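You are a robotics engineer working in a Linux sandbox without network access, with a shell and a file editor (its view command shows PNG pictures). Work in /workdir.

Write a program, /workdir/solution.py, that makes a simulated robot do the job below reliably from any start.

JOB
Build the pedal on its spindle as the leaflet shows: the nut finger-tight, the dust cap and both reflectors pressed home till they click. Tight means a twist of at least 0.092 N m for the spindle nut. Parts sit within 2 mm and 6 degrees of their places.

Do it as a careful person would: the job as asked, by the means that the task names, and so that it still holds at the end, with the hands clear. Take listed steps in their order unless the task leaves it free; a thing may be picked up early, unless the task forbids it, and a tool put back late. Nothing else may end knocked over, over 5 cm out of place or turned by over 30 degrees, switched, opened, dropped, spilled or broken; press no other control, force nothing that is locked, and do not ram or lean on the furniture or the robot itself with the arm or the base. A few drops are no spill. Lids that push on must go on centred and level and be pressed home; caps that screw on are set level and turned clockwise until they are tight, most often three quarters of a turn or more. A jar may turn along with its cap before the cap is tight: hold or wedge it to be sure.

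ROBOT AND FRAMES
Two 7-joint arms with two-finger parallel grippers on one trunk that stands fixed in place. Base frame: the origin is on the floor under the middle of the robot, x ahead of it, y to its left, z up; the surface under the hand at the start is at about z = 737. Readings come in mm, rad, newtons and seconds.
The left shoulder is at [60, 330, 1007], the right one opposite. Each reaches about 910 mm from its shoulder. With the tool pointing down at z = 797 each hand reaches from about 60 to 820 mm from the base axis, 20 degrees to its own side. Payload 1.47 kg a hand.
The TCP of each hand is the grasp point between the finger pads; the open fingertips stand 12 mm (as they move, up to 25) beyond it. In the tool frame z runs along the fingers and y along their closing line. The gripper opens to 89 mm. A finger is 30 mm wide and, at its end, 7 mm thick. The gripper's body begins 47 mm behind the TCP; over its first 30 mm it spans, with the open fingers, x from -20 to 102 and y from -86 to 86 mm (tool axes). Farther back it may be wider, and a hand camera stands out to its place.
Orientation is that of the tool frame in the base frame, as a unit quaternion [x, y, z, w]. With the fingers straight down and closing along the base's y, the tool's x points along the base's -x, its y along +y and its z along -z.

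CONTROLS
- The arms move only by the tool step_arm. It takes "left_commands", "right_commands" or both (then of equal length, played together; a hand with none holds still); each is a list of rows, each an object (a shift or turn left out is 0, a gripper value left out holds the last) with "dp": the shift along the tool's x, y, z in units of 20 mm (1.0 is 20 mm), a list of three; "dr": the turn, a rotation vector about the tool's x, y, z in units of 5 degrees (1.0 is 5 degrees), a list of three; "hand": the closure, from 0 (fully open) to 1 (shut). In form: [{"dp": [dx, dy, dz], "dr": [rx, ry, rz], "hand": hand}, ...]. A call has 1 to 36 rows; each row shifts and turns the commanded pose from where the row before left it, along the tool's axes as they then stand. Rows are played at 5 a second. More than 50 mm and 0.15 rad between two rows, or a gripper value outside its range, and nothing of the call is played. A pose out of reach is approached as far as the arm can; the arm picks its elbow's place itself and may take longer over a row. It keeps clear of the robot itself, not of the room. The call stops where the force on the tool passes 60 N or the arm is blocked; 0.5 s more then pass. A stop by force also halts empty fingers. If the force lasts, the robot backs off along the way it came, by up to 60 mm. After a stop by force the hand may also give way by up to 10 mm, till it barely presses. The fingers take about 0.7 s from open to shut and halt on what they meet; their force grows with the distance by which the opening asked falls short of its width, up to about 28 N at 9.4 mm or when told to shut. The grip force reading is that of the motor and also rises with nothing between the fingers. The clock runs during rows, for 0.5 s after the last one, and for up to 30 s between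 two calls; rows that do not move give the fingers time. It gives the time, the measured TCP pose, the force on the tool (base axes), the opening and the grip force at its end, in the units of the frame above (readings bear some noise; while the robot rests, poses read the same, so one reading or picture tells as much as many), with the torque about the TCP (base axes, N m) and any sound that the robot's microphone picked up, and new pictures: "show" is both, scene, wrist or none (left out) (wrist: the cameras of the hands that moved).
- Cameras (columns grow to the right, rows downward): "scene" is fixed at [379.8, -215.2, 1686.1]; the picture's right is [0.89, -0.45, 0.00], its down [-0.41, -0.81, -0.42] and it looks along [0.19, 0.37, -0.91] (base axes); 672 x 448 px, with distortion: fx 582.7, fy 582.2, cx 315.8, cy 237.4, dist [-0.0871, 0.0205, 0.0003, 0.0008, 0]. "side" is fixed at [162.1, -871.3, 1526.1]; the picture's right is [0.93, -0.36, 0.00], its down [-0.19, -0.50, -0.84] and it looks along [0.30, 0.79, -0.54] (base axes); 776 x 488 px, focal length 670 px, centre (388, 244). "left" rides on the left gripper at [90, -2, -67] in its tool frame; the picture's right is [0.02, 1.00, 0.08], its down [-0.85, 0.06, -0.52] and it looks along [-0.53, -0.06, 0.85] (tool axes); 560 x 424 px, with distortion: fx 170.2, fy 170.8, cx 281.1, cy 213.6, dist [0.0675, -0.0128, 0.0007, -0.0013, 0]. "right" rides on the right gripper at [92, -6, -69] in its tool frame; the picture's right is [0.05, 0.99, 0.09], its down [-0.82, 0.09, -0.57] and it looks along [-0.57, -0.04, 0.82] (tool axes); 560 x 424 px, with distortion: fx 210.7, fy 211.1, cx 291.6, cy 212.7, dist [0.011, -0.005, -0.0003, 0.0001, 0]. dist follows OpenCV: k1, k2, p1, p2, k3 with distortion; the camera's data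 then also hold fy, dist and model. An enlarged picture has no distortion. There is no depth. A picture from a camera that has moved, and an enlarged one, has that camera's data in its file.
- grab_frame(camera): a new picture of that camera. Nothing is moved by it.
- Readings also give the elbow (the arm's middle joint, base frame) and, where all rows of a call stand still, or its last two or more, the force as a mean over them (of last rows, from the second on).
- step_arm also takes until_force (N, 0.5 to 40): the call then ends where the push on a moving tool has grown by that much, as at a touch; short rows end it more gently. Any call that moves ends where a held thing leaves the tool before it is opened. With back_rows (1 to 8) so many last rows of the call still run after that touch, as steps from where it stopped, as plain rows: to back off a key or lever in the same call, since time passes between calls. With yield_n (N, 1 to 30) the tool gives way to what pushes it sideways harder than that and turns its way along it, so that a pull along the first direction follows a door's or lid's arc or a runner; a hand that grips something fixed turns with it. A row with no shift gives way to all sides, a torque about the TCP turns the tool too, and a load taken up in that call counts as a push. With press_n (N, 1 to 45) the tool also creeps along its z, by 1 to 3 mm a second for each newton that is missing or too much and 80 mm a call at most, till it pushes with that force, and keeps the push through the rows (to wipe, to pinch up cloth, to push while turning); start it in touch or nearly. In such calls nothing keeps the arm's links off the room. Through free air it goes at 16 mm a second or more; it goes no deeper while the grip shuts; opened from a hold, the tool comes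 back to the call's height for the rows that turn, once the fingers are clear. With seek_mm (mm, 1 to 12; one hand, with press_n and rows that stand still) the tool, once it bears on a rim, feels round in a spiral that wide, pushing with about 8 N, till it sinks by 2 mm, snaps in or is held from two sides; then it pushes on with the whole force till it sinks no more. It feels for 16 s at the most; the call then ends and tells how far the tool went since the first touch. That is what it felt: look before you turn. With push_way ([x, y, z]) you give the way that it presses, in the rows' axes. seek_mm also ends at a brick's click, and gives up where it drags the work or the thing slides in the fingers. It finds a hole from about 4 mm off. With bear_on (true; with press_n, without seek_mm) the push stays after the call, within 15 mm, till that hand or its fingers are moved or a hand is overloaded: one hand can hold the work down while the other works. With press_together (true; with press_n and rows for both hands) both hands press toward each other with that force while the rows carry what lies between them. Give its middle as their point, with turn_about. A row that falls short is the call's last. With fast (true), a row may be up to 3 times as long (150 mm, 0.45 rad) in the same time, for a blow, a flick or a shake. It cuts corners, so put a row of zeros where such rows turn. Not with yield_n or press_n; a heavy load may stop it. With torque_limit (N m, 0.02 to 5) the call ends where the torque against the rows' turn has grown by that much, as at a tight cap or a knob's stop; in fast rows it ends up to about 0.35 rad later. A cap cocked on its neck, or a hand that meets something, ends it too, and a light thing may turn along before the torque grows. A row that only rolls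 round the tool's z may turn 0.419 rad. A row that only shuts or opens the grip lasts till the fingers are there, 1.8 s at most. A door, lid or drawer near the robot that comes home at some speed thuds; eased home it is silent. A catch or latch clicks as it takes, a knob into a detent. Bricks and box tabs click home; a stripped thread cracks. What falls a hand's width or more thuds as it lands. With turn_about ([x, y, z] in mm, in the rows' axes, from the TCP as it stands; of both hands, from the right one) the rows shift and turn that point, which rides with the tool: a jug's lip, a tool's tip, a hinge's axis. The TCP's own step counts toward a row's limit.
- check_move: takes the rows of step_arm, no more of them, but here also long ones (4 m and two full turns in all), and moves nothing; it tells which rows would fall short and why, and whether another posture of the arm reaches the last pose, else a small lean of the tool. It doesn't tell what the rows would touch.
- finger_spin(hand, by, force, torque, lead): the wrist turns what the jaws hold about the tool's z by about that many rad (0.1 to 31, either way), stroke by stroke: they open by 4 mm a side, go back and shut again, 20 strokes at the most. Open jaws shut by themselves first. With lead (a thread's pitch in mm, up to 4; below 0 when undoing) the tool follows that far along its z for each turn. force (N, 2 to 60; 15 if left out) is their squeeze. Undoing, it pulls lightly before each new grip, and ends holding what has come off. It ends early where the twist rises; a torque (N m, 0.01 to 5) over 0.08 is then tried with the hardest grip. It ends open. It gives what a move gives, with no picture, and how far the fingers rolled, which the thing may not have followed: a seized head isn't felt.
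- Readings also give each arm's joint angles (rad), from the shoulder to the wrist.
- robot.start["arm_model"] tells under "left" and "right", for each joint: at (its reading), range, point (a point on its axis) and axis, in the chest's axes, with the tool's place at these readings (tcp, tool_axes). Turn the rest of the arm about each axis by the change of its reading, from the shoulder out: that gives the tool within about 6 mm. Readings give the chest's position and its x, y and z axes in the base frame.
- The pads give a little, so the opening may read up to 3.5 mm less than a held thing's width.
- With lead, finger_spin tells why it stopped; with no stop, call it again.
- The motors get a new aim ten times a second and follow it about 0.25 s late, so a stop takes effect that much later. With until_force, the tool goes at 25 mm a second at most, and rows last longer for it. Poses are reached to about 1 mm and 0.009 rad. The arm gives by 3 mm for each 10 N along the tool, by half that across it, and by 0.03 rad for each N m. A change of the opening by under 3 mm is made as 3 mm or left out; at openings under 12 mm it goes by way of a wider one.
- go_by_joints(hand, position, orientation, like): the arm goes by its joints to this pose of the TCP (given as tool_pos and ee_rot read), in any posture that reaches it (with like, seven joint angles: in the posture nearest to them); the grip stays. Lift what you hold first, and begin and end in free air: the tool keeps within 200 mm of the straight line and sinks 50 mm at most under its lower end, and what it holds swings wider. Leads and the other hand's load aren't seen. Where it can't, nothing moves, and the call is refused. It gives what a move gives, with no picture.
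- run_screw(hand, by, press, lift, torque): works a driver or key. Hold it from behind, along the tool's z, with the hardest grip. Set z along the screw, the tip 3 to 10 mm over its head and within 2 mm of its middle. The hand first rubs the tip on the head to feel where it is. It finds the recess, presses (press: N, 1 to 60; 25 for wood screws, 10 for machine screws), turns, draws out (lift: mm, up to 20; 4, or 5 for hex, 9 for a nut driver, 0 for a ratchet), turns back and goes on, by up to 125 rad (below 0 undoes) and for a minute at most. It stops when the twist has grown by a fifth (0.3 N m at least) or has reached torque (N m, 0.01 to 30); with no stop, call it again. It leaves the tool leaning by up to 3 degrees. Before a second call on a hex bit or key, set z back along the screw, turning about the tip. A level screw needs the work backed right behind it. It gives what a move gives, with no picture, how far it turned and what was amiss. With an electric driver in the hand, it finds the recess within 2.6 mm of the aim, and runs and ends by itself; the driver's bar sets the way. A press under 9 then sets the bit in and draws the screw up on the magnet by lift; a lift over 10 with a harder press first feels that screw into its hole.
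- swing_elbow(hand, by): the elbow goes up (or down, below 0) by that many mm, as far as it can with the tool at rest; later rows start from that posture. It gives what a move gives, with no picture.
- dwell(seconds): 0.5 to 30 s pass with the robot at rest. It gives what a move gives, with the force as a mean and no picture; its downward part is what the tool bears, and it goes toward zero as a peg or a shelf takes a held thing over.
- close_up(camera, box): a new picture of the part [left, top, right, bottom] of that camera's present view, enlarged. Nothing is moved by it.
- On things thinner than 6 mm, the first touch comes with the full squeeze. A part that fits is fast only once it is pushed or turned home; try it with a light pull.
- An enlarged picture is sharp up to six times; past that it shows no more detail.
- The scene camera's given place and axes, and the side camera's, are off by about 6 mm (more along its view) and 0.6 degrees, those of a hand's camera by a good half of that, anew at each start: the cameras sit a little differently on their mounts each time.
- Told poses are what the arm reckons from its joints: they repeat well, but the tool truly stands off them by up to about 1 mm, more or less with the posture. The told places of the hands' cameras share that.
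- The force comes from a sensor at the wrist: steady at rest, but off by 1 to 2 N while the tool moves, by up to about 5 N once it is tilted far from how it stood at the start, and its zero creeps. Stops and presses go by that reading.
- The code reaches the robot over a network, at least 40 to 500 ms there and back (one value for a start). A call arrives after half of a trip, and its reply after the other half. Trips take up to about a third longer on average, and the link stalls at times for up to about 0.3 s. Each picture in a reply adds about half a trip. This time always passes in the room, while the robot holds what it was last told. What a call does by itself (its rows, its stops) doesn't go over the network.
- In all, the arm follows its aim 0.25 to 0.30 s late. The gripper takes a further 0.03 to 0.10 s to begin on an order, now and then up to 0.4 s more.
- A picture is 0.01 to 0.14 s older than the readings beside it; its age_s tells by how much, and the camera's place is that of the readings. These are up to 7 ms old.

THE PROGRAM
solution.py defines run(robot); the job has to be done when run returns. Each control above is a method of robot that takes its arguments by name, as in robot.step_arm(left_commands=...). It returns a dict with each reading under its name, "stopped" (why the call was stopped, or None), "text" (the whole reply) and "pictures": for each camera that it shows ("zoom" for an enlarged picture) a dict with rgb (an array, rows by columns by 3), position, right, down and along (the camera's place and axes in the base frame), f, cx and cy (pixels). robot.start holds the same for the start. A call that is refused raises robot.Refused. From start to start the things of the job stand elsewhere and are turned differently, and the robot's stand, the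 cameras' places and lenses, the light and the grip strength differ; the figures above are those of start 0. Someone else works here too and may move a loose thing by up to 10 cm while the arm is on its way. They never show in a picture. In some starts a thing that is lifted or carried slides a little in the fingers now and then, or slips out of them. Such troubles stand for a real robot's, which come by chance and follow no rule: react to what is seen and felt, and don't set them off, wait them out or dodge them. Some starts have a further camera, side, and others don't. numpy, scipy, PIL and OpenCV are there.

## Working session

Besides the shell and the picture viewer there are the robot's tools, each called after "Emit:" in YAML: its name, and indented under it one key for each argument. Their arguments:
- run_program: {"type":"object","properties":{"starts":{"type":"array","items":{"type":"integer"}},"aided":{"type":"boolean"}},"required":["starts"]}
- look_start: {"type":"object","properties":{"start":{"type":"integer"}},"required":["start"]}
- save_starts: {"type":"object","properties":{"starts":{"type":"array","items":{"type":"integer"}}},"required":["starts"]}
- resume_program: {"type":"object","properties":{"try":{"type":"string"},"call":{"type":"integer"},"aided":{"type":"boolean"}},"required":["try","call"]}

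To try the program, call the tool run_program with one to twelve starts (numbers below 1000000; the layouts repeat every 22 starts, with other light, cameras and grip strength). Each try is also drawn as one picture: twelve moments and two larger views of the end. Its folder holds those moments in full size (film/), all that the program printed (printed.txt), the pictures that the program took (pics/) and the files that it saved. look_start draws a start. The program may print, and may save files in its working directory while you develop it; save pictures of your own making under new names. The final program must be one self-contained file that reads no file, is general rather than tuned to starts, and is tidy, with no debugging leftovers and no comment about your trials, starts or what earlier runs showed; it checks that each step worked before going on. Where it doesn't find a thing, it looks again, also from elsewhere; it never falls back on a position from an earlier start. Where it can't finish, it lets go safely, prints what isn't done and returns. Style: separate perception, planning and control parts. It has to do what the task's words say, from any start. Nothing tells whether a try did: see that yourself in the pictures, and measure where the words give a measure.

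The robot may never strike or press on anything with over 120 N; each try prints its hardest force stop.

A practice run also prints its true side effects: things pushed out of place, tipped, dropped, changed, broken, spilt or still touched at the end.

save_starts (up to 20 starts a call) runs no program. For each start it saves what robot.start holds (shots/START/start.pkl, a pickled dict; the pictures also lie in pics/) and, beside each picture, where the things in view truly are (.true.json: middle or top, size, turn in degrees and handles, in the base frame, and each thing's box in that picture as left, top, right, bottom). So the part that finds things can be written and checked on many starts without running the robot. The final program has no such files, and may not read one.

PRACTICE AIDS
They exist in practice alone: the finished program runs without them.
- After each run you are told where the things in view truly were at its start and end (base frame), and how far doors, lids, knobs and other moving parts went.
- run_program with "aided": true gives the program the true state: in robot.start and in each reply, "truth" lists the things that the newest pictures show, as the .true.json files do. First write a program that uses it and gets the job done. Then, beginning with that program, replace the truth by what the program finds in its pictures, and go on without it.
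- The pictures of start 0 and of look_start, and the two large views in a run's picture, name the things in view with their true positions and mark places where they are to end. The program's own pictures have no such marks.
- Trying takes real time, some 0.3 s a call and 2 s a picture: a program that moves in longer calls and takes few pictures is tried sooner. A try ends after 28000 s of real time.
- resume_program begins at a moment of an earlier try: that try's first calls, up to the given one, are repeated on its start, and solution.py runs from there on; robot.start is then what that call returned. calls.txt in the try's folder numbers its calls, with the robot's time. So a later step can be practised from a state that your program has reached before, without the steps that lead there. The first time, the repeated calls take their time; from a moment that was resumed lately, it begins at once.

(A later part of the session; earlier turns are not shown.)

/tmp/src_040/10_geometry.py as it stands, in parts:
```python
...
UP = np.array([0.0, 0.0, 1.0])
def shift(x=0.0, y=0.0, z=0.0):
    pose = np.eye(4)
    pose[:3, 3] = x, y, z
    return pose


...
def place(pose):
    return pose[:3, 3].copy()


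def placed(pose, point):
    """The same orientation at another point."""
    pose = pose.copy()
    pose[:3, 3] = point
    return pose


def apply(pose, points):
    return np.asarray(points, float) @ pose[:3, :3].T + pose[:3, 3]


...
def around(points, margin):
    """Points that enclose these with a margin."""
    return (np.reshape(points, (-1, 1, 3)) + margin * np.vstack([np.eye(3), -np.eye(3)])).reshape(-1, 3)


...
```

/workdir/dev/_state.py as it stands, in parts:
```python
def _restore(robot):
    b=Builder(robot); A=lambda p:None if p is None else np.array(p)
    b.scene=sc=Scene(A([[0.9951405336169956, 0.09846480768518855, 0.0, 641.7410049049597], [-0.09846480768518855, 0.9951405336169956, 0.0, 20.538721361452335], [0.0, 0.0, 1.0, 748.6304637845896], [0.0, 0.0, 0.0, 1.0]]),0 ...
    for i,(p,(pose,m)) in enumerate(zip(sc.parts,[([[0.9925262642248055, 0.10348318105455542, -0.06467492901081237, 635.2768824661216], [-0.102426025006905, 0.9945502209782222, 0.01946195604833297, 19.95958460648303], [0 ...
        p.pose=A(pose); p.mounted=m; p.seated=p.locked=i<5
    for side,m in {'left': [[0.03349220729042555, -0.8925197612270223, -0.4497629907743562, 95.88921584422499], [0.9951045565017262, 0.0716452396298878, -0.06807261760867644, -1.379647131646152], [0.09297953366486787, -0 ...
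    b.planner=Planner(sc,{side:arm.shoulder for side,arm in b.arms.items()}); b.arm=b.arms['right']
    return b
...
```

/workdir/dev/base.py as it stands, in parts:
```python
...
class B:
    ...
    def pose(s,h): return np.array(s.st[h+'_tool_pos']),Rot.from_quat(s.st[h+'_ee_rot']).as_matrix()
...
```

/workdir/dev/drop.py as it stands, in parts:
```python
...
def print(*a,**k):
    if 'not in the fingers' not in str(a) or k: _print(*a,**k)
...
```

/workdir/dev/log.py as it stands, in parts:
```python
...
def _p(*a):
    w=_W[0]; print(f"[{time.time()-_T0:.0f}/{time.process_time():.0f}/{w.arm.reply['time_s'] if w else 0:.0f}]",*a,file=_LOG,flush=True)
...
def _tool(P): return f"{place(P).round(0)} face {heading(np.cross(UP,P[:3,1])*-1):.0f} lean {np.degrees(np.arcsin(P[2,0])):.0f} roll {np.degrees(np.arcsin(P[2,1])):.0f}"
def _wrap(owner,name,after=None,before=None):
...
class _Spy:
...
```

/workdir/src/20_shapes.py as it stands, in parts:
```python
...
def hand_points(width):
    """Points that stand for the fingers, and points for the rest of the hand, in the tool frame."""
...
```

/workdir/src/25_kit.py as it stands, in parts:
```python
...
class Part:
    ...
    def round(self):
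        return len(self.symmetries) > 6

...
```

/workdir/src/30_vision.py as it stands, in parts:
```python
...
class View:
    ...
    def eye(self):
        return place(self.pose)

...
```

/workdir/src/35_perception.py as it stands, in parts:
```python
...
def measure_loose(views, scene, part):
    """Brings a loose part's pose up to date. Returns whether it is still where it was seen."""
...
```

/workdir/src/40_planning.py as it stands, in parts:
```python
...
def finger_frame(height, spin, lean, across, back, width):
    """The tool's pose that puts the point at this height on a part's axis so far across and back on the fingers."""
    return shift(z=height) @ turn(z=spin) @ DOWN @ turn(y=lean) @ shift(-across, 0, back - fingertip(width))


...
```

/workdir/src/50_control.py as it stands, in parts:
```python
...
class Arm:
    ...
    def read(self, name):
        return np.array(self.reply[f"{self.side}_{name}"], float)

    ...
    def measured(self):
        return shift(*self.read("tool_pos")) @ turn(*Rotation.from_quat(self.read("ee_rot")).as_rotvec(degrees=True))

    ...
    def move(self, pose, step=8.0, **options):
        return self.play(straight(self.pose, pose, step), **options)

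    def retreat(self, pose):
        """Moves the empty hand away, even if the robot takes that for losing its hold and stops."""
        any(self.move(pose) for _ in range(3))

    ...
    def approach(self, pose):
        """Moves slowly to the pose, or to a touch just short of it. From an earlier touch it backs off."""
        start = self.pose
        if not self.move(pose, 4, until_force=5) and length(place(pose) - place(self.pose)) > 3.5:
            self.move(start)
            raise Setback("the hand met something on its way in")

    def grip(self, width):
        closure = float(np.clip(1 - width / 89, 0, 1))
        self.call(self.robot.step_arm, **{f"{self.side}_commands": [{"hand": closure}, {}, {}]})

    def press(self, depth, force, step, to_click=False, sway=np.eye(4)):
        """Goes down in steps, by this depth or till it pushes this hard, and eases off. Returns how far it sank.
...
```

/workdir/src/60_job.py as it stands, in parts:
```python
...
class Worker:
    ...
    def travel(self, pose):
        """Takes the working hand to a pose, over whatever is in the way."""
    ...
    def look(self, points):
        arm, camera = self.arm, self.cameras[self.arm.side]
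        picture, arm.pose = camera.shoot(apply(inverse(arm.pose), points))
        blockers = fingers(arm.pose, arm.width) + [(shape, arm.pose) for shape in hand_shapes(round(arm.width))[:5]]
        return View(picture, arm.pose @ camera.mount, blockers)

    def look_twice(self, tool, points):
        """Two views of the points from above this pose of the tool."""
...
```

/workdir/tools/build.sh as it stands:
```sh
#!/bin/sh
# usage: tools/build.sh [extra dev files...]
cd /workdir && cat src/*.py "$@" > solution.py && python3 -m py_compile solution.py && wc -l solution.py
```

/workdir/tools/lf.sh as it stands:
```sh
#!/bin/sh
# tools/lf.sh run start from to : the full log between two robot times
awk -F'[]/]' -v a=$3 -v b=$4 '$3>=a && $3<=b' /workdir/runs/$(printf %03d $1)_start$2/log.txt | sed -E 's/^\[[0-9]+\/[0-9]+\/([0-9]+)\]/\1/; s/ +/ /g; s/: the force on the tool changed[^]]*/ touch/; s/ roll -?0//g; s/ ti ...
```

Emit:
run_program:
  starts: [210,211,212,213,214,215,216,217,220,221,222,223]

```text
start 210: the program ran to its end; ended at 1348 s after 846 calls; force stops 0; side effects: none; picture: runs/054_start210/film.png
truly, at the start (base frame, mm): pedal seal middle [599.0, 176.0, 756.0], turned 81.0 degrees; red sealed bearing middle [666.0, 163.0, 756.0], turned -83.0 degrees; pedal body middle [757.0, 168.0, 786.0], turned 48.0 degrees; green sealed bearing middle [547.0, -107.0, 757.0], turned -116.0 degrees; spindle nut middle [699.0, 119.0, 750.0], turned -111.0 degrees; dust cap middle [628.0, -154.0, 756.0], turned -167.0 degrees; pedal reflector middle [696.0, -95.0, 771.0], turned 96.0 degrees; pedal reflector middle [688.0, -146.0, 771.0], turned -91.0 degrees; spindle block middle [627.0, 24.0, 811.0], turned -101.0 degrees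; pedal board middle [656.0, 18.0, 746.0], turned -101.0 degrees
truly, at the end (base frame, mm): pedal seal middle [629.0, 25.0, 787.0], turned 88.0 degrees; red sealed bearing middle [629.0, 25.0, 792.0], turned -77.0 degrees; pedal body middle [629.0, 25.0, 827.0], turned 77.0 degrees; green sealed bearing middle [629.0, 25.0, 864.0], turned -95.0 degrees; spindle nut middle [629.0, 25.0, 872.0], turned -106.0 degrees; dust cap middle [630.0, 25.0, 873.0], turned -153.0 degrees; pedal reflector middle [639.0, 65.0, 830.0], turned 77.0 degrees; pedal reflector middle [620.0, -15.0, 830.0], turned -105.0 degrees
seal: fitted
red bearing: fitted
body: fitted
green bearing: fitted
nut: fitted
dust cap: fitted
first reflector: fitted
second reflector: fitted
real 1615 cpu 130 views 101 elbow 424.8

start 211: the program ran to its end; ended at 1355 s after 915 calls; force stops 0; side effects: none; picture: runs/054_start211/film.png
truly, at the start (base frame, mm): pedal seal middle [561.0, 173.0, 756.0], turned -75.0 degrees; red sealed bearing middle [527.0, -110.0, 757.0], turned -80.0 degrees; pedal body middle [758.0, 235.0, 752.0], turned 128.0 degrees; green sealed bearing middle [630.0, 166.0, 757.0], turned -74.0 degrees; spindle nut middle [782.0, 21.0, 739.0], turned -115.0 degrees; dust cap middle [547.0, 119.0, 756.0], turned 20.0 degrees; pedal reflector middle [692.0, -76.0, 772.0], turned 76.0 degrees; pedal reflector middle [677.0, -108.0, 772.0], turned 65.0 degrees; spindle block middle [598.0, 26.0, 812.0], turned -97.0 degrees; pedal board middle [627.0, 22.0, 747.0], turned -97.0 degrees
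truly, at the end (base frame, mm): pedal seal middle [601.0, 28.0, 787.0], turned -71.0 degrees; red sealed bearing middle [601.0, 28.0, 792.0], turned -71.0 degrees; pedal body middle [601.0, 28.0, 827.0], turned 83.0 degrees; green sealed bearing middle [601.0, 27.0, 864.0], turned -56.0 degrees; spindle nut middle [601.0, 28.0, 873.0], turned 8.0 degrees; dust cap middle [601.0, 27.0, 873.0], turned 54.0 degrees; pedal reflector middle [596.0, -14.0, 830.0], turned 82.0 degrees; pedal reflector middle [606.0, 69.0, 830.0], turned 83.0 degrees
seal: fitted
red bearing: fitted
body: fitted
green bearing: fitted
nut: fitted
dust cap: fitted
first reflector: fitted
second reflector: fitted
real 1491 cpu 176 views 112 elbow 507.9

start 212: the program ran to its end; ended at 1382 s after 937 calls; force stops 0; side effects: none; picture: runs/054_start212/film.png
truly, at the start (base frame, mm): pedal seal middle [553.0, 97.0, 762.0], turned -70.0 degrees; red sealed bearing middle [620.0, 108.0, 763.0], turned -71.0 degrees; pedal body middle [660.0, 202.0, 780.0], turned 178.0 degrees; green sealed bearing middle [595.0, -167.0, 764.0], turned -96.0 degrees; spindle nut middle [659.0, -232.0, 746.0], turned 76.0 degrees; dust cap middle [787.0, 27.0, 752.0], turned 96.0 degrees; pedal reflector middle [715.0, -99.0, 777.0], turned 116.0 degrees; pedal reflector middle [764.0, -129.0, 777.0], turned 111.0 degrees; spindle block middle [624.0, -27.0, 814.0], turned -81.0 degrees; pedal board middle [652.0, -23.0, 754.0], turned -81.0 degrees
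truly, at the end (base frame, mm): pedal seal middle [627.0, -25.0, 792.0], turned -137.0 degrees; red sealed bearing middle [628.0, -25.0, 796.0], turned -76.0 degrees; pedal body middle [627.0, -25.0, 829.0], turned 99.0 degrees; green sealed bearing middle [628.0, -25.0, 863.0], turned -89.0 degrees; spindle nut middle [627.0, -25.0, 871.0], turned 62.0 degrees; dust cap middle [627.0, -25.0, 872.0], turned 106.0 degrees; pedal reflector middle [622.0, 13.0, 832.0], turned 101.0 degrees; pedal reflector middle [633.0, -63.0, 832.0], turned 96.0 degrees
seal: fitted
red bearing: fitted
body: fitted
green bearing: fitted
nut: fitted
dust cap: fitted
first reflector: fitted
second reflector: fitted
real 1637 cpu 138 views 121 elbow 363.1

start 213: the program ran to its end; ended at 1480 s after 795 calls; force stops 0; side effects: none; picture: runs/054_start213/film.png
truly, at the start (base frame, mm): pedal seal middle [567.0, -205.0, 771.0], turned 58.0 degrees; red sealed bearing middle [618.0, 88.0, 772.0], turned -73.0 degrees; pedal body middle [731.0, 135.0, 802.0], turned 134.0 degrees; green sealed bearing middle [551.0, 84.0, 772.0], turned -87.0 degrees; spindle nut middle [807.0, -15.0, 753.0], turned 7.0 degrees; dust cap middle [523.0, 41.0, 771.0], turned -33.0 degrees; pedal reflector middle [724.0, -140.0, 787.0], turned 89.0 degrees; pedal reflector middle [743.0, -211.0, 787.0], turned 78.0 degrees; spindle block middle [614.0, -57.0, 827.0], turned -87.0 degrees; pedal board middle [644.0, -55.0, 762.0], turned -87.0 degrees
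truly, at the end (base frame, mm): pedal seal middle [616.0, -56.0, 803.0], turned 81.0 degrees; red sealed bearing middle [616.0, -56.0, 808.0], turned -42.0 degrees; pedal body middle [616.0, -56.0, 843.0], turned 93.0 degrees; green sealed bearing middle [615.0, -57.0, 880.0], turned 128.0 degrees; spindle nut middle [615.0, -56.0, 889.0], turned 47.0 degrees; dust cap middle [616.0, -57.0, 889.0], turned -48.0 degrees; pedal reflector middle [618.0, -98.0, 846.0], turned 92.0 degrees; pedal reflector middle [613.0, -15.0, 846.0], turned 94.0 degrees
seal: fitted
red bearing: fitted
body: fitted
green bearing: it has turned in the fingers
green bearing: fitted
nut: fitted
dust cap: fitted
first reflector: fitted
second reflector: fitted
real 1623 cpu 132 views 111 elbow 338.2

start 214: the program ran to its end; ended at 287 s after 215 calls; force stops 0; side effects: none; picture: runs/054_start214/film.png
truly, at the start (base frame, mm): pedal seal middle [586.0, -199.0, 763.0], turned -93.0 degrees; red sealed bearing middle [546.0, 82.0, 764.0], turned -103.0 degrees; pedal body middle [559.0, 191.0, 781.0], turned 94.0 degrees; green sealed bearing middle [614.0, 92.0, 764.0], turned 112.0 degrees; spindle nut middle [700.0, -178.0, 757.0], turned -158.0 degrees; dust cap middle [527.0, 12.0, 763.0], turned 105.0 degrees; pedal reflector middle [739.0, -119.0, 778.0], turned 97.0 degrees; pedal reflector middle [756.0, -159.0, 778.0], turned 115.0 degrees; spindle block middle [619.0, -51.0, 818.0], turned -82.0 degrees; pedal board middle [648.0, -46.0, 754.0], turned -82.0 degrees
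truly, at the end (base frame, mm): pedal seal middle [590.0, -177.0, 755.0], turned -92.0 degrees; red sealed bearing middle [546.0, 82.0, 764.0], turned -103.0 degrees; pedal body middle [559.0, 191.0, 781.0], turned 94.0 degrees; green sealed bearing middle [614.0, 92.0, 764.0], turned 112.0 degrees; spindle nut middle [701.0, -178.0, 757.0], turned -158.0 degrees; dust cap middle [528.0, 12.0, 763.0], turned 105.0 degrees; pedal reflector middle [740.0, -118.0, 778.0], turned 97.0 degrees; pedal reflector middle [757.0, -159.0, 778.0], turned 115.0 degrees
seal: the seal is not in the fingers
seal: it did not come away in the fingers
seal: it did not come away in the fingers
seal: it did not come away in the fingers
seal: it did not come away in the fingers
seal: it did not come away in the fingers
seal: it did not come away in the fingers
seal: it did not come away in the fingers
seal: it did not come away in the fingers
Stopped, as the seal could not be fitted. Not done: seal, red bearing, body, green bearing, nut, dust cap, first reflector, second reflector.
real 279 cpu 32 views 46 elbow 383.2

start 215: the program ran to its end; ended at 1607 s after 1231 calls; force stops 0; side effects: none; picture: runs/054_start215/film.png
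truly, at the start (base frame, mm): pedal seal middle [646.0, 109.0, 755.0], turned 99.0 degrees; red sealed bearing middle [711.0, 98.0, 756.0], turned -109.0 degrees; pedal body middle [548.0, 107.0, 774.0], turned 100.0 degrees; green sealed bearing middle [585.0, -164.0, 757.0], turned -107.0 degrees; spindle nut middle [778.0, 97.0, 750.0], turned -72.0 degrees; dust cap middle [711.0, -278.0, 744.0], turned 80.0 degrees; pedal reflector middle [731.0, -145.0, 771.0], turned 92.0 degrees; pedal reflector middle [742.0, -222.0, 771.0], turned 92.0 degrees; spindle block middle [667.0, -38.0, 810.0], turned -102.0 degrees; rusty bearing middle [710.0, -875.0, 758.0], turned 86.0 degrees; pedal board middle [696.0, -45.0, 747.0], turned -102.0 degrees
truly, at the end (base frame, mm): pedal seal middle [665.0, -39.0, 786.0], turned 89.0 degrees; red sealed bearing middle [665.0, -39.0, 791.0], turned -88.0 degrees; pedal body middle [665.0, -39.0, 825.0], turned 80.0 degrees; green sealed bearing middle [665.0, -39.0, 861.0], turned -117.0 degrees; spindle nut middle [665.0, -39.0, 869.0], turned -144.0 degrees; dust cap middle [665.0, -39.0, 870.0], turned 95.0 degrees; pedal reflector middle [658.0, -79.0, 828.0], turned 79.0 degrees; pedal reflector middle [672.0, 1.0, 828.0], turned 82.0 degrees
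seal: fitted
red bearing: fitted
body: fitted
green bearing: fitted
nut: fitted
dust cap: fitted
first reflector: fitted
second reflector: fitted
real 1968 cpu 162 views 133 elbow 369.0

start 216: the program ran to its end; ended at 1134 s after 772 calls; force stops 0; side effects: none; picture: runs/054_start216/film.png
truly, at the start (base frame, mm): pedal seal middle [602.0, 231.0, 756.0], turned -93.0 degrees; red sealed bearing middle [564.0, -43.0, 757.0], turned 113.0 degrees; pedal body middle [791.0, 227.0, 785.0], turned -101.0 degrees; green sealed bearing middle [667.0, 222.0, 757.0], turned 83.0 degrees; spindle nut middle [639.0, 184.0, 751.0], turned -137.0 degrees; dust cap middle [576.0, -147.0, 745.0], turned 58.0 degrees; pedal reflector middle [707.0, -46.0, 771.0], turned -107.0 degrees; pedal reflector middle [713.0, -87.0, 771.0], turned 93.0 degrees; spindle block middle [635.0, 87.0, 810.0], turned -98.0 degrees
truly, at the end (base frame, mm): pedal seal middle [637.0, 86.0, 786.0], turned -69.0 degrees; red sealed bearing middle [637.0, 86.0, 791.0], turned 118.0 degrees; pedal body middle [637.0, 86.0, 825.0], turned -99.0 degrees; green sealed bearing middle [637.0, 86.0, 861.0], turned 68.0 degrees; spindle nut middle [636.0, 86.0, 869.0], turned 119.0 degrees; dust cap middle [637.0, 86.0, 869.0], turned 44.0 degrees; pedal reflector middle [630.0, 47.0, 828.0], turned -100.0 degrees; pedal reflector middle [643.0, 126.0, 828.0], turned 81.0 degrees
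seal: fitted
red bearing: fitted
body: fitted
green bearing: fitted
nut: fitted
dust cap: fitted
first reflector: fitted
second reflector: fitted
real 1270 cpu 136 views 107 elbow 468.0

start 217: the program ran to its end; ended at 1409 s after 999 calls; force stops 0; side effects: none; picture: runs/054_start217/film.png
truly, at the start (base frame, mm): pedal seal middle [574.0, -112.0, 758.0], turned -88.0 degrees; red sealed bearing middle [599.0, 155.0, 759.0], turned 73.0 degrees; pedal body middle [639.0, -127.0, 787.0], turned 160.0 degrees; green sealed bearing middle [665.0, 149.0, 760.0], turned -96.0 degrees; spindle nut middle [571.0, 47.0, 753.0], turned 160.0 degrees; dust cap middle [825.0, -181.0, 748.0], turned -125.0 degrees; pedal reflector middle [715.0, -111.0, 773.0], turned 77.0 degrees; pedal reflector middle [741.0, -114.0, 773.0], turned 93.0 degrees; spindle block middle [638.0, 17.0, 811.0], turned -96.0 degrees; pedal board middle [666.0, 14.0, 750.0], turned -96.0 degrees
truly, at the end (base frame, mm): pedal seal middle [642.0, 19.0, 788.0], turned -69.0 degrees; red sealed bearing middle [641.0, 19.0, 792.0], turned 59.0 degrees; pedal body middle [641.0, 19.0, 825.0], turned -95.0 degrees; green sealed bearing middle [641.0, 18.0, 860.0], turned -88.0 degrees; spindle nut middle [641.0, 19.0, 868.0], turned -136.0 degrees; dust cap middle [641.0, 19.0, 868.0], turned -96.0 degrees; pedal reflector middle [638.0, -20.0, 828.0], turned 85.0 degrees; pedal reflector middle [645.0, 57.0, 828.0], turned 85.0 degrees
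seal: the hand met something on its way in
seal: fitted
red bearing: fitted
body: the body is not in the fingers
body: fitted
green bearing: fitted
nut: fitted
dust cap: fitted
first reflector: fitted
second reflector: fitted
real 1569 cpu 162 views 117 elbow 375.3

start 220: the program ran to its end; ended at 1467 s after 1041 calls; force stops 0; side effects: none; picture: runs/054_start220/film.png
truly, at the start (base frame, mm): pedal seal middle [530.0, 157.0, 759.0], turned 93.0 degrees; red sealed bearing middle [603.0, 165.0, 760.0], turned 95.0 degrees; pedal body middle [427.0, 2.0, 753.0], turned -89.0 degrees; green sealed bearing middle [560.0, -131.0, 761.0], turned 94.0 degrees; spindle nut middle [530.0, -115.0, 754.0], turned -59.0 degrees; dust cap middle [640.0, 265.0, 748.0], turned -144.0 degrees; pedal reflector middle [696.0, -73.0, 775.0], turned 80.0 degrees; pedal reflector middle [741.0, -105.0, 775.0], turned -92.0 degrees; spindle block middle [600.0, 19.0, 815.0], turned -84.0 degrees; pedal board middle [630.0, 22.0, 750.0], turned -84.0 degrees
truly, at the end (base frame, mm): pedal seal middle [605.0, 22.0, 791.0], turned 85.0 degrees; red sealed bearing middle [605.0, 22.0, 796.0], turned 107.0 degrees; pedal body middle [605.0, 21.0, 831.0], turned 98.0 degrees; green sealed bearing middle [605.0, 21.0, 868.0], turned 122.0 degrees; spindle nut middle [605.0, 22.0, 877.0], turned -24.0 degrees; dust cap middle [605.0, 22.0, 877.0], turned 166.0 degrees; pedal reflector middle [611.0, -20.0, 834.0], turned 95.0 degrees; pedal reflector middle [599.0, 63.0, 834.0], turned -80.0 degrees
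seal: fitted
red bearing: fitted
body: fitted
green bearing: it did not come away in the fingers
green bearing: fitted
nut: fitted
dust cap: fitted
first reflector: it could not be taken from where it was last seen
first reflector: it did not come away in the fingers
first reflector: fitted
second reflector: it could not be taken from where it was last seen
second reflector: the second reflector is not in the fingers
second reflector: fitted
real 1514 cpu 170 views 140 elbow 421.9

start 221: the program ran to its end; ended at 1574 s after 915 calls; force stops 0; side effects: none; picture: runs/054_start221/film.png
truly, at the start (base frame, mm): pedal seal middle [574.0, -111.0, 765.0], turned 91.0 degrees; red sealed bearing middle [621.0, 176.0, 766.0], turned 74.0 degrees; pedal body middle [524.0, 180.0, 784.0], turned 14.0 degrees; green sealed bearing middle [689.0, 165.0, 767.0], turned -83.0 degrees; spindle nut middle [784.0, -33.0, 760.0], turned -89.0 degrees; dust cap middle [508.0, -80.0, 754.0], turned -70.0 degrees; pedal reflector middle [736.0, -107.0, 781.0], turned 90.0 degrees; pedal reflector middle [741.0, -152.0, 781.0], turned 83.0 degrees; spindle block middle [651.0, 25.0, 822.0], turned -99.0 degrees; pedal board middle [681.0, 20.0, 756.0], turned -99.0 degrees
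truly, at the end (base frame, mm): pedal seal middle [654.0, 26.0, 797.0], turned 98.0 degrees; red sealed bearing middle [654.0, 26.0, 803.0], turned 35.0 degrees; pedal body middle [654.0, 26.0, 838.0], turned 79.0 degrees; green sealed bearing middle [654.0, 26.0, 875.0], turned -94.0 degrees; spindle nut middle [654.0, 26.0, 883.0], turned -161.0 degrees; dust cap middle [654.0, 26.0, 884.0], turned -42.0 degrees; pedal reflector middle [662.0, 67.0, 841.0], turned 79.0 degrees; pedal reflector middle [646.0, -15.0, 841.0], turned 79.0 degrees
seal: fitted
red bearing: fitted
body: fitted
green bearing: fitted
nut: fitted
dust cap: fitted
first reflector: fitted
second reflector: fitted
real 1588 cpu 137 views 112 elbow 373.9

start 222: the program ran to its end; ended at 1275 s after 877 calls; force stops 0; side effects: none; picture: runs/054_start222/film.png
truly, at the start (base frame, mm): pedal seal middle [673.0, 143.0, 758.0], turned 71.0 degrees; red sealed bearing middle [606.0, 143.0, 759.0], turned -91.0 degrees; pedal body middle [616.0, 237.0, 777.0], turned -144.0 degrees; green sealed bearing middle [603.0, -141.0, 760.0], turned 87.0 degrees; spindle nut middle [518.0, 87.0, 741.0], turned 93.0 degrees; dust cap middle [516.0, 159.0, 747.0], turned 60.0 degrees; pedal reflector middle [754.0, -125.0, 774.0], turned 80.0 degrees; pedal reflector middle [759.0, -168.0, 774.0], turned 72.0 degrees; spindle block middle [659.0, 1.0, 814.0], turned -91.0 degrees; pedal board middle [688.0, 0.0, 750.0], turned -91.0 degrees
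truly, at the end (base frame, mm): pedal seal middle [659.0, 0.0, 790.0], turned 50.0 degrees; red sealed bearing middle [659.0, 0.0, 795.0], turned -100.0 degrees; pedal body middle [659.0, 0.0, 829.0], turned 88.0 degrees; green sealed bearing middle [659.0, 0.0, 866.0], turned 130.0 degrees; spindle nut middle [659.0, 0.0, 874.0], turned 110.0 degrees; dust cap middle [659.0, 0.0, 875.0], turned 40.0 degrees; pedal reflector middle [661.0, 41.0, 832.0], turned 90.0 degrees; pedal reflector middle [658.0, -41.0, 832.0], turned 87.0 degrees
seal: fitted
red bearing: fitted
body: fitted
green bearing: the green bearing is not in the fingers
green bearing: it has turned in the fingers
green bearing: fitted
nut: fitted
dust cap: fitted
first reflector: fitted
second reflector: fitted
real 1486 cpu 160 views 116 elbow 480.1

start 223: the program ran to its end; ended at 1221 s after 760 calls; force stops 0; side effects: none; picture: runs/054_start223/film.png
truly, at the start (base frame, mm): pedal seal middle [550.0, 58.0, 757.0], turned 87.0 degrees; red sealed bearing middle [616.0, 65.0, 758.0], turned -98.0 degrees; pedal body middle [475.0, 119.0, 774.0], turned 155.0 degrees; green sealed bearing middle [586.0, -210.0, 758.0], turned -65.0 degrees; spindle nut middle [674.0, 19.0, 752.0], turned -121.0 degrees; dust cap middle [721.0, -54.0, 757.0], turned -51.0 degrees; pedal reflector middle [723.0, -135.0, 772.0], turned 88.0 degrees; pedal reflector middle [750.0, -214.0, 772.0], turned 86.0 degrees; spindle block middle [619.0, -69.0, 809.0], turned -82.0 degrees; pedal board middle [647.0, -66.0, 748.0], turned -82.0 degrees
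truly, at the end (base frame, mm): pedal seal middle [621.0, -67.0, 787.0], turned 70.0 degrees; red sealed bearing middle [620.0, -67.0, 791.0], turned -62.0 degrees; pedal body middle [620.0, -67.0, 824.0], turned -83.0 degrees; green sealed bearing middle [620.0, -67.0, 859.0], turned -30.0 degrees; spindle nut middle [620.0, -67.0, 867.0], turned 98.0 degrees; dust cap middle [620.0, -67.0, 867.0], turned -55.0 degrees; pedal reflector middle [616.0, -29.0, 827.0], turned 100.0 degrees; pedal reflector middle [625.0, -106.0, 827.0], turned 94.0 degrees
seal: fitted
red bearing: fitted
body: fitted
green bearing: it did not come away in the fingers
green bearing: fitted
nut: fitted
dust cap: fitted
first reflector: fitted
second reflector: fitted
real 1427 cpu 133 views 106 elbow 367.1
```

```bash
cd /workdir; tools/lf.sh 54 214 40 300 | grep -v "recognise\|not reached" | cut -c1-200 | head -34; grep -n "step_arm" runs/054_start214/calls.txt | sed -n 60,64p
```

```text
66 calib 0.51 [-2.81 3.11 -0.09] [ 0.11 -0.09 -0.13]
75 loose seal True [ 586.01 -198.68 762.27] [ 586.01 -198.68 760.19] yaw -0.5 table 739.9 v21:0.92 v22:0.94 =0.87 t1.9 
75 transfer seal right cost 7.7 w 24 pick [ 582. -192. 780.] face 119 lean 45 end [612. -53. 811.] face -154 lean 45 h 0.0 foot [-8.47 -0. 18.85]
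83 reply right ["stopped in row 8 (right hand) touch] [ 583. -191. 781.] face 120 lean 45 w 32.7 F [1.2 0.1 1.5]
86 work_free True -4.0:-1(0,1) -7.2:-1(0,1) -11.0:-1(0,1) w 23.1
86 transfer seal right cost 4.6 w 24 end [612. -53. 811.] face -154 lean 45 h 0.0 foot [-8.47 -0. 18.85]
89 reply right ['stopped in row 9 (right hand): the held thing left the tool; the commanded pose is now the measured one'] [ 588. -163. 859.] face 146 lean 35 roll 2 w 0.0 F [1.8 0.6 1.1]
89 SETBACK the seal is not in the fingers
94 track [617.39 -43.67 752.07] yaw 8.2 [619.49 -51.64 752.07] yaw 5.7 v23:0.44 v23:0.62
94 transfer seal right cost 9.2 w 24 pick [ 597. -167. 778.] face -130 lean -0 end [632. -47. 879.] face -159 lean -0 h 61.4 foot [-13. 0. 25.76]
104 loose seal True [ 587.96 -176.82 754.73] [ 587.96 -176.82 752.65] yaw -4.9 table 740.5 v29:0.93 v30:0.94 =0.84 t3.3 
104 transfer seal right cost 9.4 w 24 pick [ 593. -170. 780.] face -125 lean 10 end [627. -49. 882.] face -159 lean 10 h 61.4 foot [-13.36 -0. 25.73]
115 SETBACK it did not come away in the fingers
115 transfer seal right cost 9.7 w 24 pick [ 586. -164. 778.] face -80 lean -0 end [631. -47. 880.] face -159 lean -0 h 61.4 foot [-13. -0. 25.76]
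122 loose seal True [ 587.26 -176.37 754.91] [ 587.26 -176.37 752.83] yaw 5.4 table 740.6 v31:0.92 v32:0.95 =0.87 t3.0 
122 transfer seal right cost 9.9 w 24 pick [ 584. -183. 781.] face -115 lean 45 end [611. -54. 821.] face -159 lean 45 h 0.0 foot [-14.47 0. 25.15]
130 loose seal True [ 587.51 -176.28 754.68] [ 587.51 -176.28 752.59] yaw 5.2 table 740.4 v33:0.94 v34:0.94 =0.90 t0.4 
130 transfer seal right cost 9.9 w 24 pick [ 584. -183. 781.] face -115 lean 45 end [611. -54. 821.] face -159 lean 45 h 0.0 foot [-14.47 0. 25.15]
142 SETBACK it did not come away in the fingers
142 transfer seal right cost 10.1 w 24 pick [ 586. -163. 778.] face 95 lean -0 end [606. -56. 880.] face -159 lean -0 h 61.4 foot [13. -0. 25.76]
154 loose seal True [ 588.34 -177. 754.95] [ 588.34 -177. 752.87] yaw 5.3 table 740.7 v35:0.90 v36:0.86 =0.85 t0.4 
154 transfer seal right cost 10.1 w 24 pick [ 587. -164. 779.] face 95 lean -0 end [607. -56. 880.] face -159 lean -0 h 61.4 foot [13. -0. 25.76]
166 SETBACK it did not come away in the fingers
166 transfer seal right cost 10.3 w 24 pick [ 588. -171. 781.] face -85 lean 15 end [625. -50. 883.] face -159 lean 15 h 61.4 foot [-13.54 0. 25.69]
179 loose seal True [ 588.59 -176.32 754.19] [ 588.59 -176.32 752.11] yaw 5.1 table 739.9 v37:0.93 v38:0.96 =0.91 t1.6 
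179 transfer seal right cost 10.3 w 24 pick [ 588. -170. 780.] face -85 lean 15 end [625. -49. 882.] face -159 lean 15 h 61.4 foot [-13.54 0. 25.69]
190 SETBACK it did not come away in the fingers
190 transfer seal right cost 10.3 w 24 pick [ 589. -184. 780.] face -85 lean 45 end [612. -54. 820.] face -159 lean 45 h 0.0 foot [-14.47 -0. 25.15]
196 loose seal True [ 589.02 -176.34 753.94] [ 589.02 -176.34 751.86] yaw -4.9 table 739.7 v39:0.95 v40:0.94 =0.91 t0.1 
196 transfer seal right cost 10.4 w 24 pick [ 590. -184. 780.] face -80 lean 45 end [613. -54. 820.] face -159 lean 45 h 0.0 foot [-14.47 -0. 25.15]
209 SETBACK it did not come away in the fingers
209 transfer seal right cost 11.1 w 24 pick [ 596. -166. 778.] face 55 lean -0 end [608. -56. 879.] face -159 lean -0 h 61.4 foot [13. -0. 25.76]
224 loose seal True [ 589.73 -176.5 754.68] [ 589.73 -176.5 752.6 ] yaw 4.8 table 740.4 v41:0.87 v42:0.93 =0.90 t0.5 
224 transfer seal right cost 10.7 w 24 pick [ 593. -170. 778.] face 65 lean -0 end [614. -54. 880.] face -159 lean -0 h 61.4 foot [ 7. -0. 25.76]
109:109 132.3 s step_arm
110:110 134.4 s step_arm
111:111 136.7 s step_arm
112:112 138.1 s step_arm
113:113 138.9 s step_arm
```

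```bash
cd /workdir && python3 dev/view.py 3 400 54/214:29,35,-41; cat src/20_shapes.py | sed -n '/^def fingertip/,$p' | head -70; cat dev/drop.py | head -40
```

```text
def fingertip(width):
    """How far the fingers reach beyond the TCP at this opening."""
    return np.interp(width, [0, 5, 13, 24, 32, 45, 60, 75, 89], [24.2, 24.5, 24.9, 24.9, 24.5, 23.3, 20.9, 17.1, 12.05])


@functools.cache
def finger_shape():
    """One finger, from the end of its pad's face: the pad looks along y, the tip along z."""
    flat = turn(x=90)
    return Shape([Solid(rounded_rectangle(14.56, -47.2, -1.34, 2.5), (0, 2), flat),
                  Solid(rounded_rectangle(16, -48.6, 0, 4)[:12] + [(-16, -48.6), (16, -48.6)], (2, 7), flat),
                  Solid(rounded_rectangle(8, -42, -7.3, 7)[:12] + [(-8, -42), (8, -42)], (7, 14), flat)])


def fingers(tool, width):
    """Both fingers as (shape, pose)."""
    return [(finger_shape(), tool @ turn(z=angle) @ shift(0, -width / 2, fingertip(width))) for angle in (0, 180)]


@functools.cache
def hand_shapes(width):
    """Boxes round the hand behind its fingers, in the tool frame. Its own camera sees the first five."""
    tip, half, boxes = fingertip(width), width / 2, []
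    for k in (-1, 1):  # the fingers' links
        boxes += [box(14, (k * half, k * (half + 23)), (-60, tip - 40)),
                  box(12, (k * (half + 20), k * min(half + 56, 86)), (-100, tip - 58))]
    boxes += [box((-21, 32), 62, (-110, -46.5)),  # palm
              box((-62, 45), 50, (-110, -90)),
              box((72, 112), 22, (-105, -52)),  # camera
              box((32, 72), 14, (-110, -88))]  # its bracket
    return [Shape([solid], 22.0) for solid in boxes]


@functools.cache
def hand_points(width):
    """Points that stand for the fingers, and points for the rest of the hand, in the tool frame."""
    plate = rounded_rectangle(16, -48, 0, 4)[:12] + list(itertools.product((-6, 0, 6), (0,)))
    plate += list(itertools.product(np.linspace(-16, 16, 6), np.linspace(-11, -46, 6)))
    back = [(0, -7.3)] + list(itertools.product((-7, 0, 7), np.linspace(-11, -39, 5)))
    finger = [(x, y, z) for x, z in plate for y in (0, -7)] + [(x, -14, z) for x, z in back]
    return (np.vstack([apply(pose, finger) for _, pose in fingers(np.eye(4), width)]),
            np.vstack([shape.solids[0].cloud(shape.spacing) for shape in hand_shapes(width)]))

# ---- dev: drops parts on purpose, to practise the recovery ----
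_RNG=[None]; _DROPS={}
def _init(r,s,robot):
    _RNG[0]=np.random.default_rng(int(abs(sum(robot.start['left_tool_pos']))*10)+SEED)
    _DROPS.update(DROPS)
    for k in RINGS: _DROPS[k]=int(_RNG[0].random()<0.3)
_wrap(Worker,'__init__',_init)
_insert=Builder.insert
def _drop(s,part,plan):
    if not _DROPS.get(part.name): return _insert(s,part,plan)
    _DROPS[part.name]-=1; arm=s.arm; s.dropped=True
    goal=placed(arm.pose,place(s.above_seat(plan,40)))
    poses=s.way_through(route(Room(s.scene,part),arm.shoulder,arm.pose,goal,arm.width,s.load,arm.twist))
    far=[i for i,p in enumerate(poses) if length((apply(p@inverse(s.grip.frame),part.shape.middle)-place(s.scene.block))[:2])>70 and i>=2] or [2]
    k=_RNG[0].choice(far)
    if arm.play(poses[:k+1]): arm.grip(arm.width+25)
    arm.grip(0); _p('DROP',part.name,_tool(arm.pose))
    s.check_hold(); raise Setback('still held')
Builder.insert=_drop
_fit=Builder.fit
def _fit2(s,part):
    while 1:
        s.dropped=False
        try: return _fit(s,part)
        except Setback:
            if not s.dropped:
                if part.seat.on_body: print('GAVE UP',part.name); s.withdraw(); return
                raise
Builder.fit=_fit2
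_print=print
def print(*a,**k):
    if 'not in the fingers' not in str(a) or k: _print(*a,**k)
SEED=0; RINGS=('seal','red bearing','green bearing','body')
DROPS={'nut':1,'dust cap':3,'first reflector':2,'second reflector':1}
```

View /tmp/a.png

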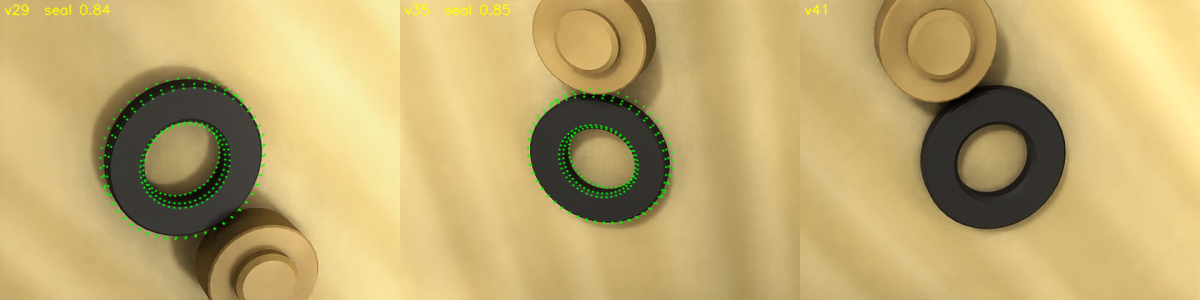

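```bash
cd /workdir && awk '$2>=93 && $2<=106' runs/054_start214/calls.txt | head -30 | tr '\n' ';'; echo; cat >> dev/log.py <<'E'
_wrap(Arm,'grip',lambda r,s,w:w==0 and _p('grip',s.width,'F',s.force,'z',round(s.measured[2,3]-s.pose[2,3],1)))
E
python3 tools/state.py 54/214 29 0 1
cat > dev/_x.py <<'E'
def run(robot):
    b=_restore(_Spy(robot)); part=b.scene.parts[0]; arm=b.arm
    for face,lean,across,touch in [(-90,0,13,0),(-90,0,13,1),(-90,0,7,0),(-90,0,7,1),(-90,0,0,0),(-90,0,0,1),(-90,45,-13,0),(-90,45,-13,1)]:
        fr=lambda:placed(np.eye(4),place(part.pose))@finger_frame(2.03,face+180,lean,across,1.2 if lean==0 else 2.7,24)
        arm.grip(32)
        measure_loose(b.look_twice(fr(),around(part.middle,28)),b.scene,part)
        tool=fr(); b.travel(tool@shift(z=-30)); z=arm.force
        low=apply(tool,hand_points(32)[0])[:,2].min()-part.pose[2,3]
        try: arm.approach(tool)
        except Setback: print('met'); continue
        s=arm.press(3,2,1.8) if touch else 0
        arm.grip(0); w=arm.width; f=arm.force-z; dz=arm.measured[2,3]-tool[2,3]
        arm.move(shift(z=6)@arm.pose); w2=arm.width; arm.move(shift(z=-6)@arm.pose); arm.grip(32)
        print(face,lean,across,touch,_tool(tool),'low',round(low,1),'sunk',round(s,1),'w',w,w2,'F',f,'dz',round(dz,1))
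        arm.retreat(arm.pose@shift(z=-30))
E
tools/build.sh dev/log.py dev/_state.py dev/_x.py
```

```text
74 94.2 s step_arm;75 94.2 s close_up;76 94.8 s close_up;77 94.9 s close_up;78 95.0 s close_up;79 95.2 s close_up;80 95.7 s close_up;81 96.3 s check_move;82 97.9 s step_arm;83 100.0 s step_arm;84 101.8 s step_arm;85 101.9 s close_up;86 103.8 s step_arm;87 103.8 s close_up;88 105.8 s step_arm;
2435 solution.py
```

Emit:
resume_program:
  try: "054_start214"
  call: 84

```text
start 214: the program ran to its end; ended at 250 s after 117 calls; force stops 0; side effects: spindle block is still touched; picture: runs/055_start214/film.png
truly, at the start (base frame, mm): pedal seal middle [586.0, -199.0, 763.0], turned -93.0 degrees; red sealed bearing middle [546.0, 82.0, 764.0], turned -103.0 degrees; pedal body middle [559.0, 191.0, 781.0], turned 94.0 degrees; green sealed bearing middle [614.0, 92.0, 764.0], turned 112.0 degrees; spindle nut middle [700.0, -178.0, 757.0], turned -158.0 degrees; dust cap middle [527.0, 12.0, 763.0], turned 105.0 degrees; pedal reflector middle [739.0, -119.0, 778.0], turned 97.0 degrees; pedal reflector middle [756.0, -159.0, 778.0], turned 115.0 degrees; spindle block middle [619.0, -51.0, 818.0], turned -82.0 degrees; pedal board middle [648.0, -46.0, 754.0], turned -82.0 degrees
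truly, at the end (base frame, mm): pedal seal middle [601.0, -160.0, 755.0], turned -103.0 degrees; red sealed bearing middle [559.0, 94.0, 764.0], turned -103.0 degrees; pedal body middle [559.0, 191.0, 781.0], turned 94.0 degrees; green sealed bearing middle [627.0, 103.0, 764.0], turned 112.0 degrees; spindle nut middle [708.0, -169.0, 757.0], turned -159.0 degrees; dust cap middle [539.0, 24.0, 763.0], turned 104.0 degrees; pedal reflector middle [750.0, -109.0, 778.0], turned 96.0 degrees; pedal reflector middle [766.0, -150.0, 778.0], turned 114.0 degrees; spindle block middle [632.0, -38.0, 818.0], turned -83.0 degrees; pedal board middle [661.0, -35.0, 754.0], turned -83.0 degrees; pedal leaflet middle [937.0, -69.0, 865.0], turned -87.0 degrees
-90 0 13 0 [ 588. -164.  779.] face 90 lean -0 roll 0 low 1.2 sunk 0 w 15.8 15.8 F [0.3 0.2 1.1] dz -0.3
-90 0 13 1 [ 588. -164.  778.] face 90 lean -0 roll 0 low 1.2 sunk 0.9 w 15.8 15.8 F [ 0.1 -0.3  2.9] dz -0.3
-90 0 7 0 [ 590. -170.  778.] face 90 lean -0 roll 0 low 1.2 sunk 0 w 15.8 15.8 F [0.3 0.  2.5] dz 0.1
-90 0 7 1 [ 590. -170.  779.] face 90 lean -0 roll 0 low 1.2 sunk 1.1 w 15.8 15.8 F [ 0.5 -0.1  2.1] dz -0.4
-90 0 0 0 [ 592. -177.  779.] face 90 lean -0 roll 0 low 1.2 sunk 0 w 15.8 15.8 F [-1.   2.6  0.6] dz -0.3
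-90 0 0 1 [ 591. -177.  778.] face 90 lean -0 roll 0 low 1.2 sunk 0.8 w 15.8 15.8 F [-0.8  0.6  2.4] dz 0.2
met
-90 45 -13 1 [ 593. -170.  780.] face 90 lean 45 roll 0 low -0.0 sunk -0.7 w 0.0 0.0 F [0.2 3.6 5.6] dz 4.1
```

```bash
cd /workdir; grep -h "left the tool" runs/0[45]*/log.txt | grep -o "left the tool.* w [0-9.]*" | awk '{print $NF}' | sort -n | uniq -c | tr '\n' ';'; grep -h -B1 -A1 "left the tool" runs/0[45]*/log.txt | grep -B1 -A1 -E "left the tool.* w ([1-9][0-9]*\.[0-9])" | cut -c1-170 | head -24
cat > dev/_x.py <<'E'
def run(robot):
    b=_restore(_Spy(robot)); part=b.scene.parts[0]; arm=b.arm
    for ask in (23,22,21,20,18):
        fr=lambda:placed(np.eye(4),place(part.pose))@finger_frame(2.03,90,0,13,1.2,24)
        arm.grip(32)
        measure_loose(b.look_twice(fr(),around(part.middle,28)),b.scene,part)
        tool=fr(); b.travel(tool@shift(z=-30)); z=arm.force
        arm.approach(tool)
        arm.grip(ask); w=arm.width; g=arm.read('grasp_force')
        arm.move(shift(z=25)@arm.pose); w2=arm.width; g2=arm.read('grasp_force')
        v=b.look(around(part.middle+25*UP,28))
        arm.move(shift(z=-25)@arm.pose); arm.grip(32)
        print(ask,'w',w,w2,'force',g,g2,'view',v.n)
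        arm.retreat(arm.pose@shift(z=-30))
    arm.grip(21); print('empty',arm.width,arm.read('grasp_force'))
E
tools/build.sh dev/log.py dev/_state.py dev/_x.py
```

```text
     23 0.0;      1 6.0;      1 8.0;      1 9.6;      2 9.9;      1 10.0;      3 10.4;      1 10.6;      2 10.8;      1 11.1;      1 11.6;      2 12.1;      1 12.3;      2 12.4;      4 13.3;      1 13.5;      2 13.9;      1 14.0;      1 14.1;      1 14.3;      1 18.9;      1 20.5;[275/22/229] press [28.3 30.   3.5] 7.1 0.9:5(-2,-1) 1.1:10(-3,-1) 1.2:14(-3,-2) 1.4:17(-4,-2) 1.5:23(-4,-2) 3.6:23(-2,-1) 6.0:25(-1,-1) 7.0:29(-2,-1) 7.1:32(-4,-2) 6.4:2
[298/22/244] press [25.2 30.   3.5] 8.0 1.1:4(-2,-1) 1.5:10(-4,-1) 1.6:14(-3,-2) 1.9:18(-5,-3) 2.9:20(-3,-1) 7.2:19(-2,-1)>-2.1 7.6:24(-6,-2)>-2.1 7.8:28(-4,-1)>-2.3 8.0:
[314/22/255] press [21.2 30.   3.5] 2.1 1.5:4(-1,0) 1.7:9(-4,-1) 1.8:13(-5,-2) 1.9:18(-4,-2) 2.0:22(-4,-2) 1.9:25(-4,-2) 2.1:31(-5,-2) 1.4:2 w 12.7
--
[347/32/336] press [19.  30.   3.5] 6.0 2.8:2(0,-1) 3.0:8(-2,-2) 3.1:11(-2,-2) 4.7:14(-1,-2) 5.1:17(0,-2) 5.7:21(-1,0)>1.8 5.7:26(-4,0)>1.7 5.8:30(-4,-2)>1.6 6.0:32(-4,-1
[367/32/346]    reply right ['stopped in row 7 (right hand): the held thing left the tool; the commanded pose is now the measured one'] [602. -63. 853.] face -147 lean 47
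[374/33/355] fixture True [606.4  -61.71 760.75] yaw 2.5 tilt 0.0  v36:0.82 v37:0.82 =0.75 t0.3
--
[451/34/392] press [19.8 38.   3.5] 5.9 2.3:1 2.6:7(-2,-1) 2.7:11(-3,-1) 2.8:15(-3,-2) 2.9:20(-4,-2) 3.0:23(-4,-2) 4.6:26(-4,-2) 4.7:31(-7,-2) 5.7:33(-6,-3) 5.9:37(-4,-3)
[464/34/400]    reply right ['stopped in row 5 (right hand): the held thing left the tool; the commanded pose is now the measured one'] [646. -43. 824.] face -177 lean 48
[471/35/409] fixture True [669.34 -37.96 745.52] yaw -12.5 tilt 0.0  v38:0.75 v39:0.80 =0.76 t0.2
--
[515/36/452] press [18.2 30.   3.5] 5.4 2.9:2(0,-1) 3.1:7(-2,-2) 3.2:11(-3,-2) 3.3:15(-3,-2) 3.3:19(-6,-3) 3.4:23(-4,-2) 3.7:26(-4,-3) 5.0:27(-3,-2) 5.3:29(-2,0) 5.4:31(-
[543/36/471] press [16.8 38.   3.5] 7.3 2.5:3(-1,0) 2.7:7(-2,-1) 2.8:12(-4,-2) 2.9:15(-4,-2) 3.0:19(-5,-2) 3.1:22(-3,-2) 3.2:28(-6,-3) 3.5:29(-3,-2) 4.4:32(-3,-2) 4.6:37(
[565/36/485] press [13.5 38.   3.5] 4.9 2.3:2(-1,0) 2.5:7(-3,-2) 2.6:11(-3,-2) 3.0:14(-3,-2) 3.1:18(-4,-2) 3.2:21(-4,-2) 3.3:25(-5,-2) 3.4:28(-5,-2) 4.7:31(-3,-2) 4.8:35(
--
[1010/97/857] press [21.9 22.   3.5] 6.4 4.3:4(0,1) 4.3:9(-1,-1) 4.1:13(-1,-1)>1.6 4.4:17(-2,0)>2.0 5.2:20(-1,-2)>1.8 6.0:21(-2,-1)>1.9 6.4:22(-2,-2)>1.8 6.3:2(1,0)>1.8 w
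[1031/97/870] press [19.5 30.   3.5] 7.5 3.9:1 3.9:5(1,1) 4.1:10(-1,-1) 4.2:14(-2,-1)>1.6 4.6:18(-2,-1)>1.6 5.3:22(-3,-3)>1.6 6.1:25(-5,-2) 6.6:27(-1,-2)>1.7 7.5:31(-2,-2
[1064/97/886] press [16.  30.   3.5] 10.0 4.1:3(1,1) 3.9:8(-1,-1)>1.9 4.1:11>2.5 4.4:16(-2,-1)>3.1 4.8:20(-1,-2)>3.2 5.4:23(-2,-1)>3.6 6.3:26(-3,-3)>3.1 7.6:28(-2,-1)>3.5
--
[359/38/335] press [19.3 30.   3.5] 5.4 3.5:4(-2,-1) 3.6:9(-2,-1) 3.9:15(-4,-3) 4.7:18(-3,-2)>1.7 5.0:21(-3,-2)>1.8 5.2:25(-4,-2)>2.0 5.4:32(-5,-2)>1.9 4.6:0(1,0)>2.3 w 1
[377/38/348] press [17.9 38.   3.5] 5.0 2.5:0(-1,0) 2.7:4(-1,-1)>1.7 3.0:10(-3,-2)>1.8 3.2:15(-3,-2)>1.7 3.2:19(-3,-2)>1.8 3.3:26(-5,-3)>2.0 4.6:27(-3,-2) 5.1:33(-5,-3) 5
[393/38/359] press [16.9 38.   3.5] 5.0 3.3:1(0,1) 3.5:6(-2,0) 3.6:11(-3,-2) 3.7:17(-4,-2) 3.8:20(-4,-2) 4.5:25(-4,-2) 4.7:28(-3,-2) 5.0:34(-4,-2) 5.0:38(-3,-2) 4.4:1(2,1
--
2435 solution.py
```

Emit:
resume_program:
  try: "054_start214"
  call: 84

```text
start 214: the program ran to its end; ended at 198 s after 74 calls; force stops 0; side effects: none; picture: runs/056_start214/film.png
truly, at the start (base frame, mm): pedal seal middle [586.0, -199.0, 763.0], turned -93.0 degrees; red sealed bearing middle [546.0, 82.0, 764.0], turned -103.0 degrees; pedal body middle [559.0, 191.0, 781.0], turned 94.0 degrees; green sealed bearing middle [614.0, 92.0, 764.0], turned 112.0 degrees; spindle nut middle [700.0, -178.0, 757.0], turned -158.0 degrees; dust cap middle [527.0, 12.0, 763.0], turned 105.0 degrees; pedal reflector middle [739.0, -119.0, 778.0], turned 97.0 degrees; pedal reflector middle [756.0, -159.0, 778.0], turned 115.0 degrees; spindle block middle [619.0, -51.0, 818.0], turned -82.0 degrees; pedal board middle [648.0, -46.0, 754.0], turned -82.0 degrees
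truly, at the end (base frame, mm): pedal seal middle [589.0, -178.0, 755.0], turned -97.0 degrees; red sealed bearing middle [546.0, 82.0, 764.0], turned -103.0 degrees; pedal body middle [559.0, 191.0, 781.0], turned 94.0 degrees; green sealed bearing middle [614.0, 92.0, 764.0], turned 112.0 degrees; spindle nut middle [700.0, -178.0, 757.0], turned -158.0 degrees; dust cap middle [527.0, 12.0, 763.0], turned 105.0 degrees; pedal reflector middle [740.0, -119.0, 778.0], turned 97.0 degrees; pedal reflector middle [756.0, -159.0, 778.0], turned 115.0 degrees; spindle block middle [620.0, -51.0, 818.0], turned -82.0 degrees; pedal board middle [649.0, -46.0, 754.0], turned -82.0 degrees; pedal leaflet middle [937.0, -69.0, 865.0], turned -87.0 degrees
23 w 23.1 22.8 force 1.0 0.5 view 3
22 w 22.4 22.4 force 1.5 1.4 view 6
21 w 22.1 21.4 force 2.1 1.9 view 9
20 w 21.1 21.1 force 3.6 3.2 view 12
18 w 20.5 20.5 force 5.3 5.7 view 15
empty 20.8 0.1
```

```bash
cd /workdir && python3 dev/view.py 5 320 56/214:-3,-6,-9,-12,-15
```

```text
(no output)
```

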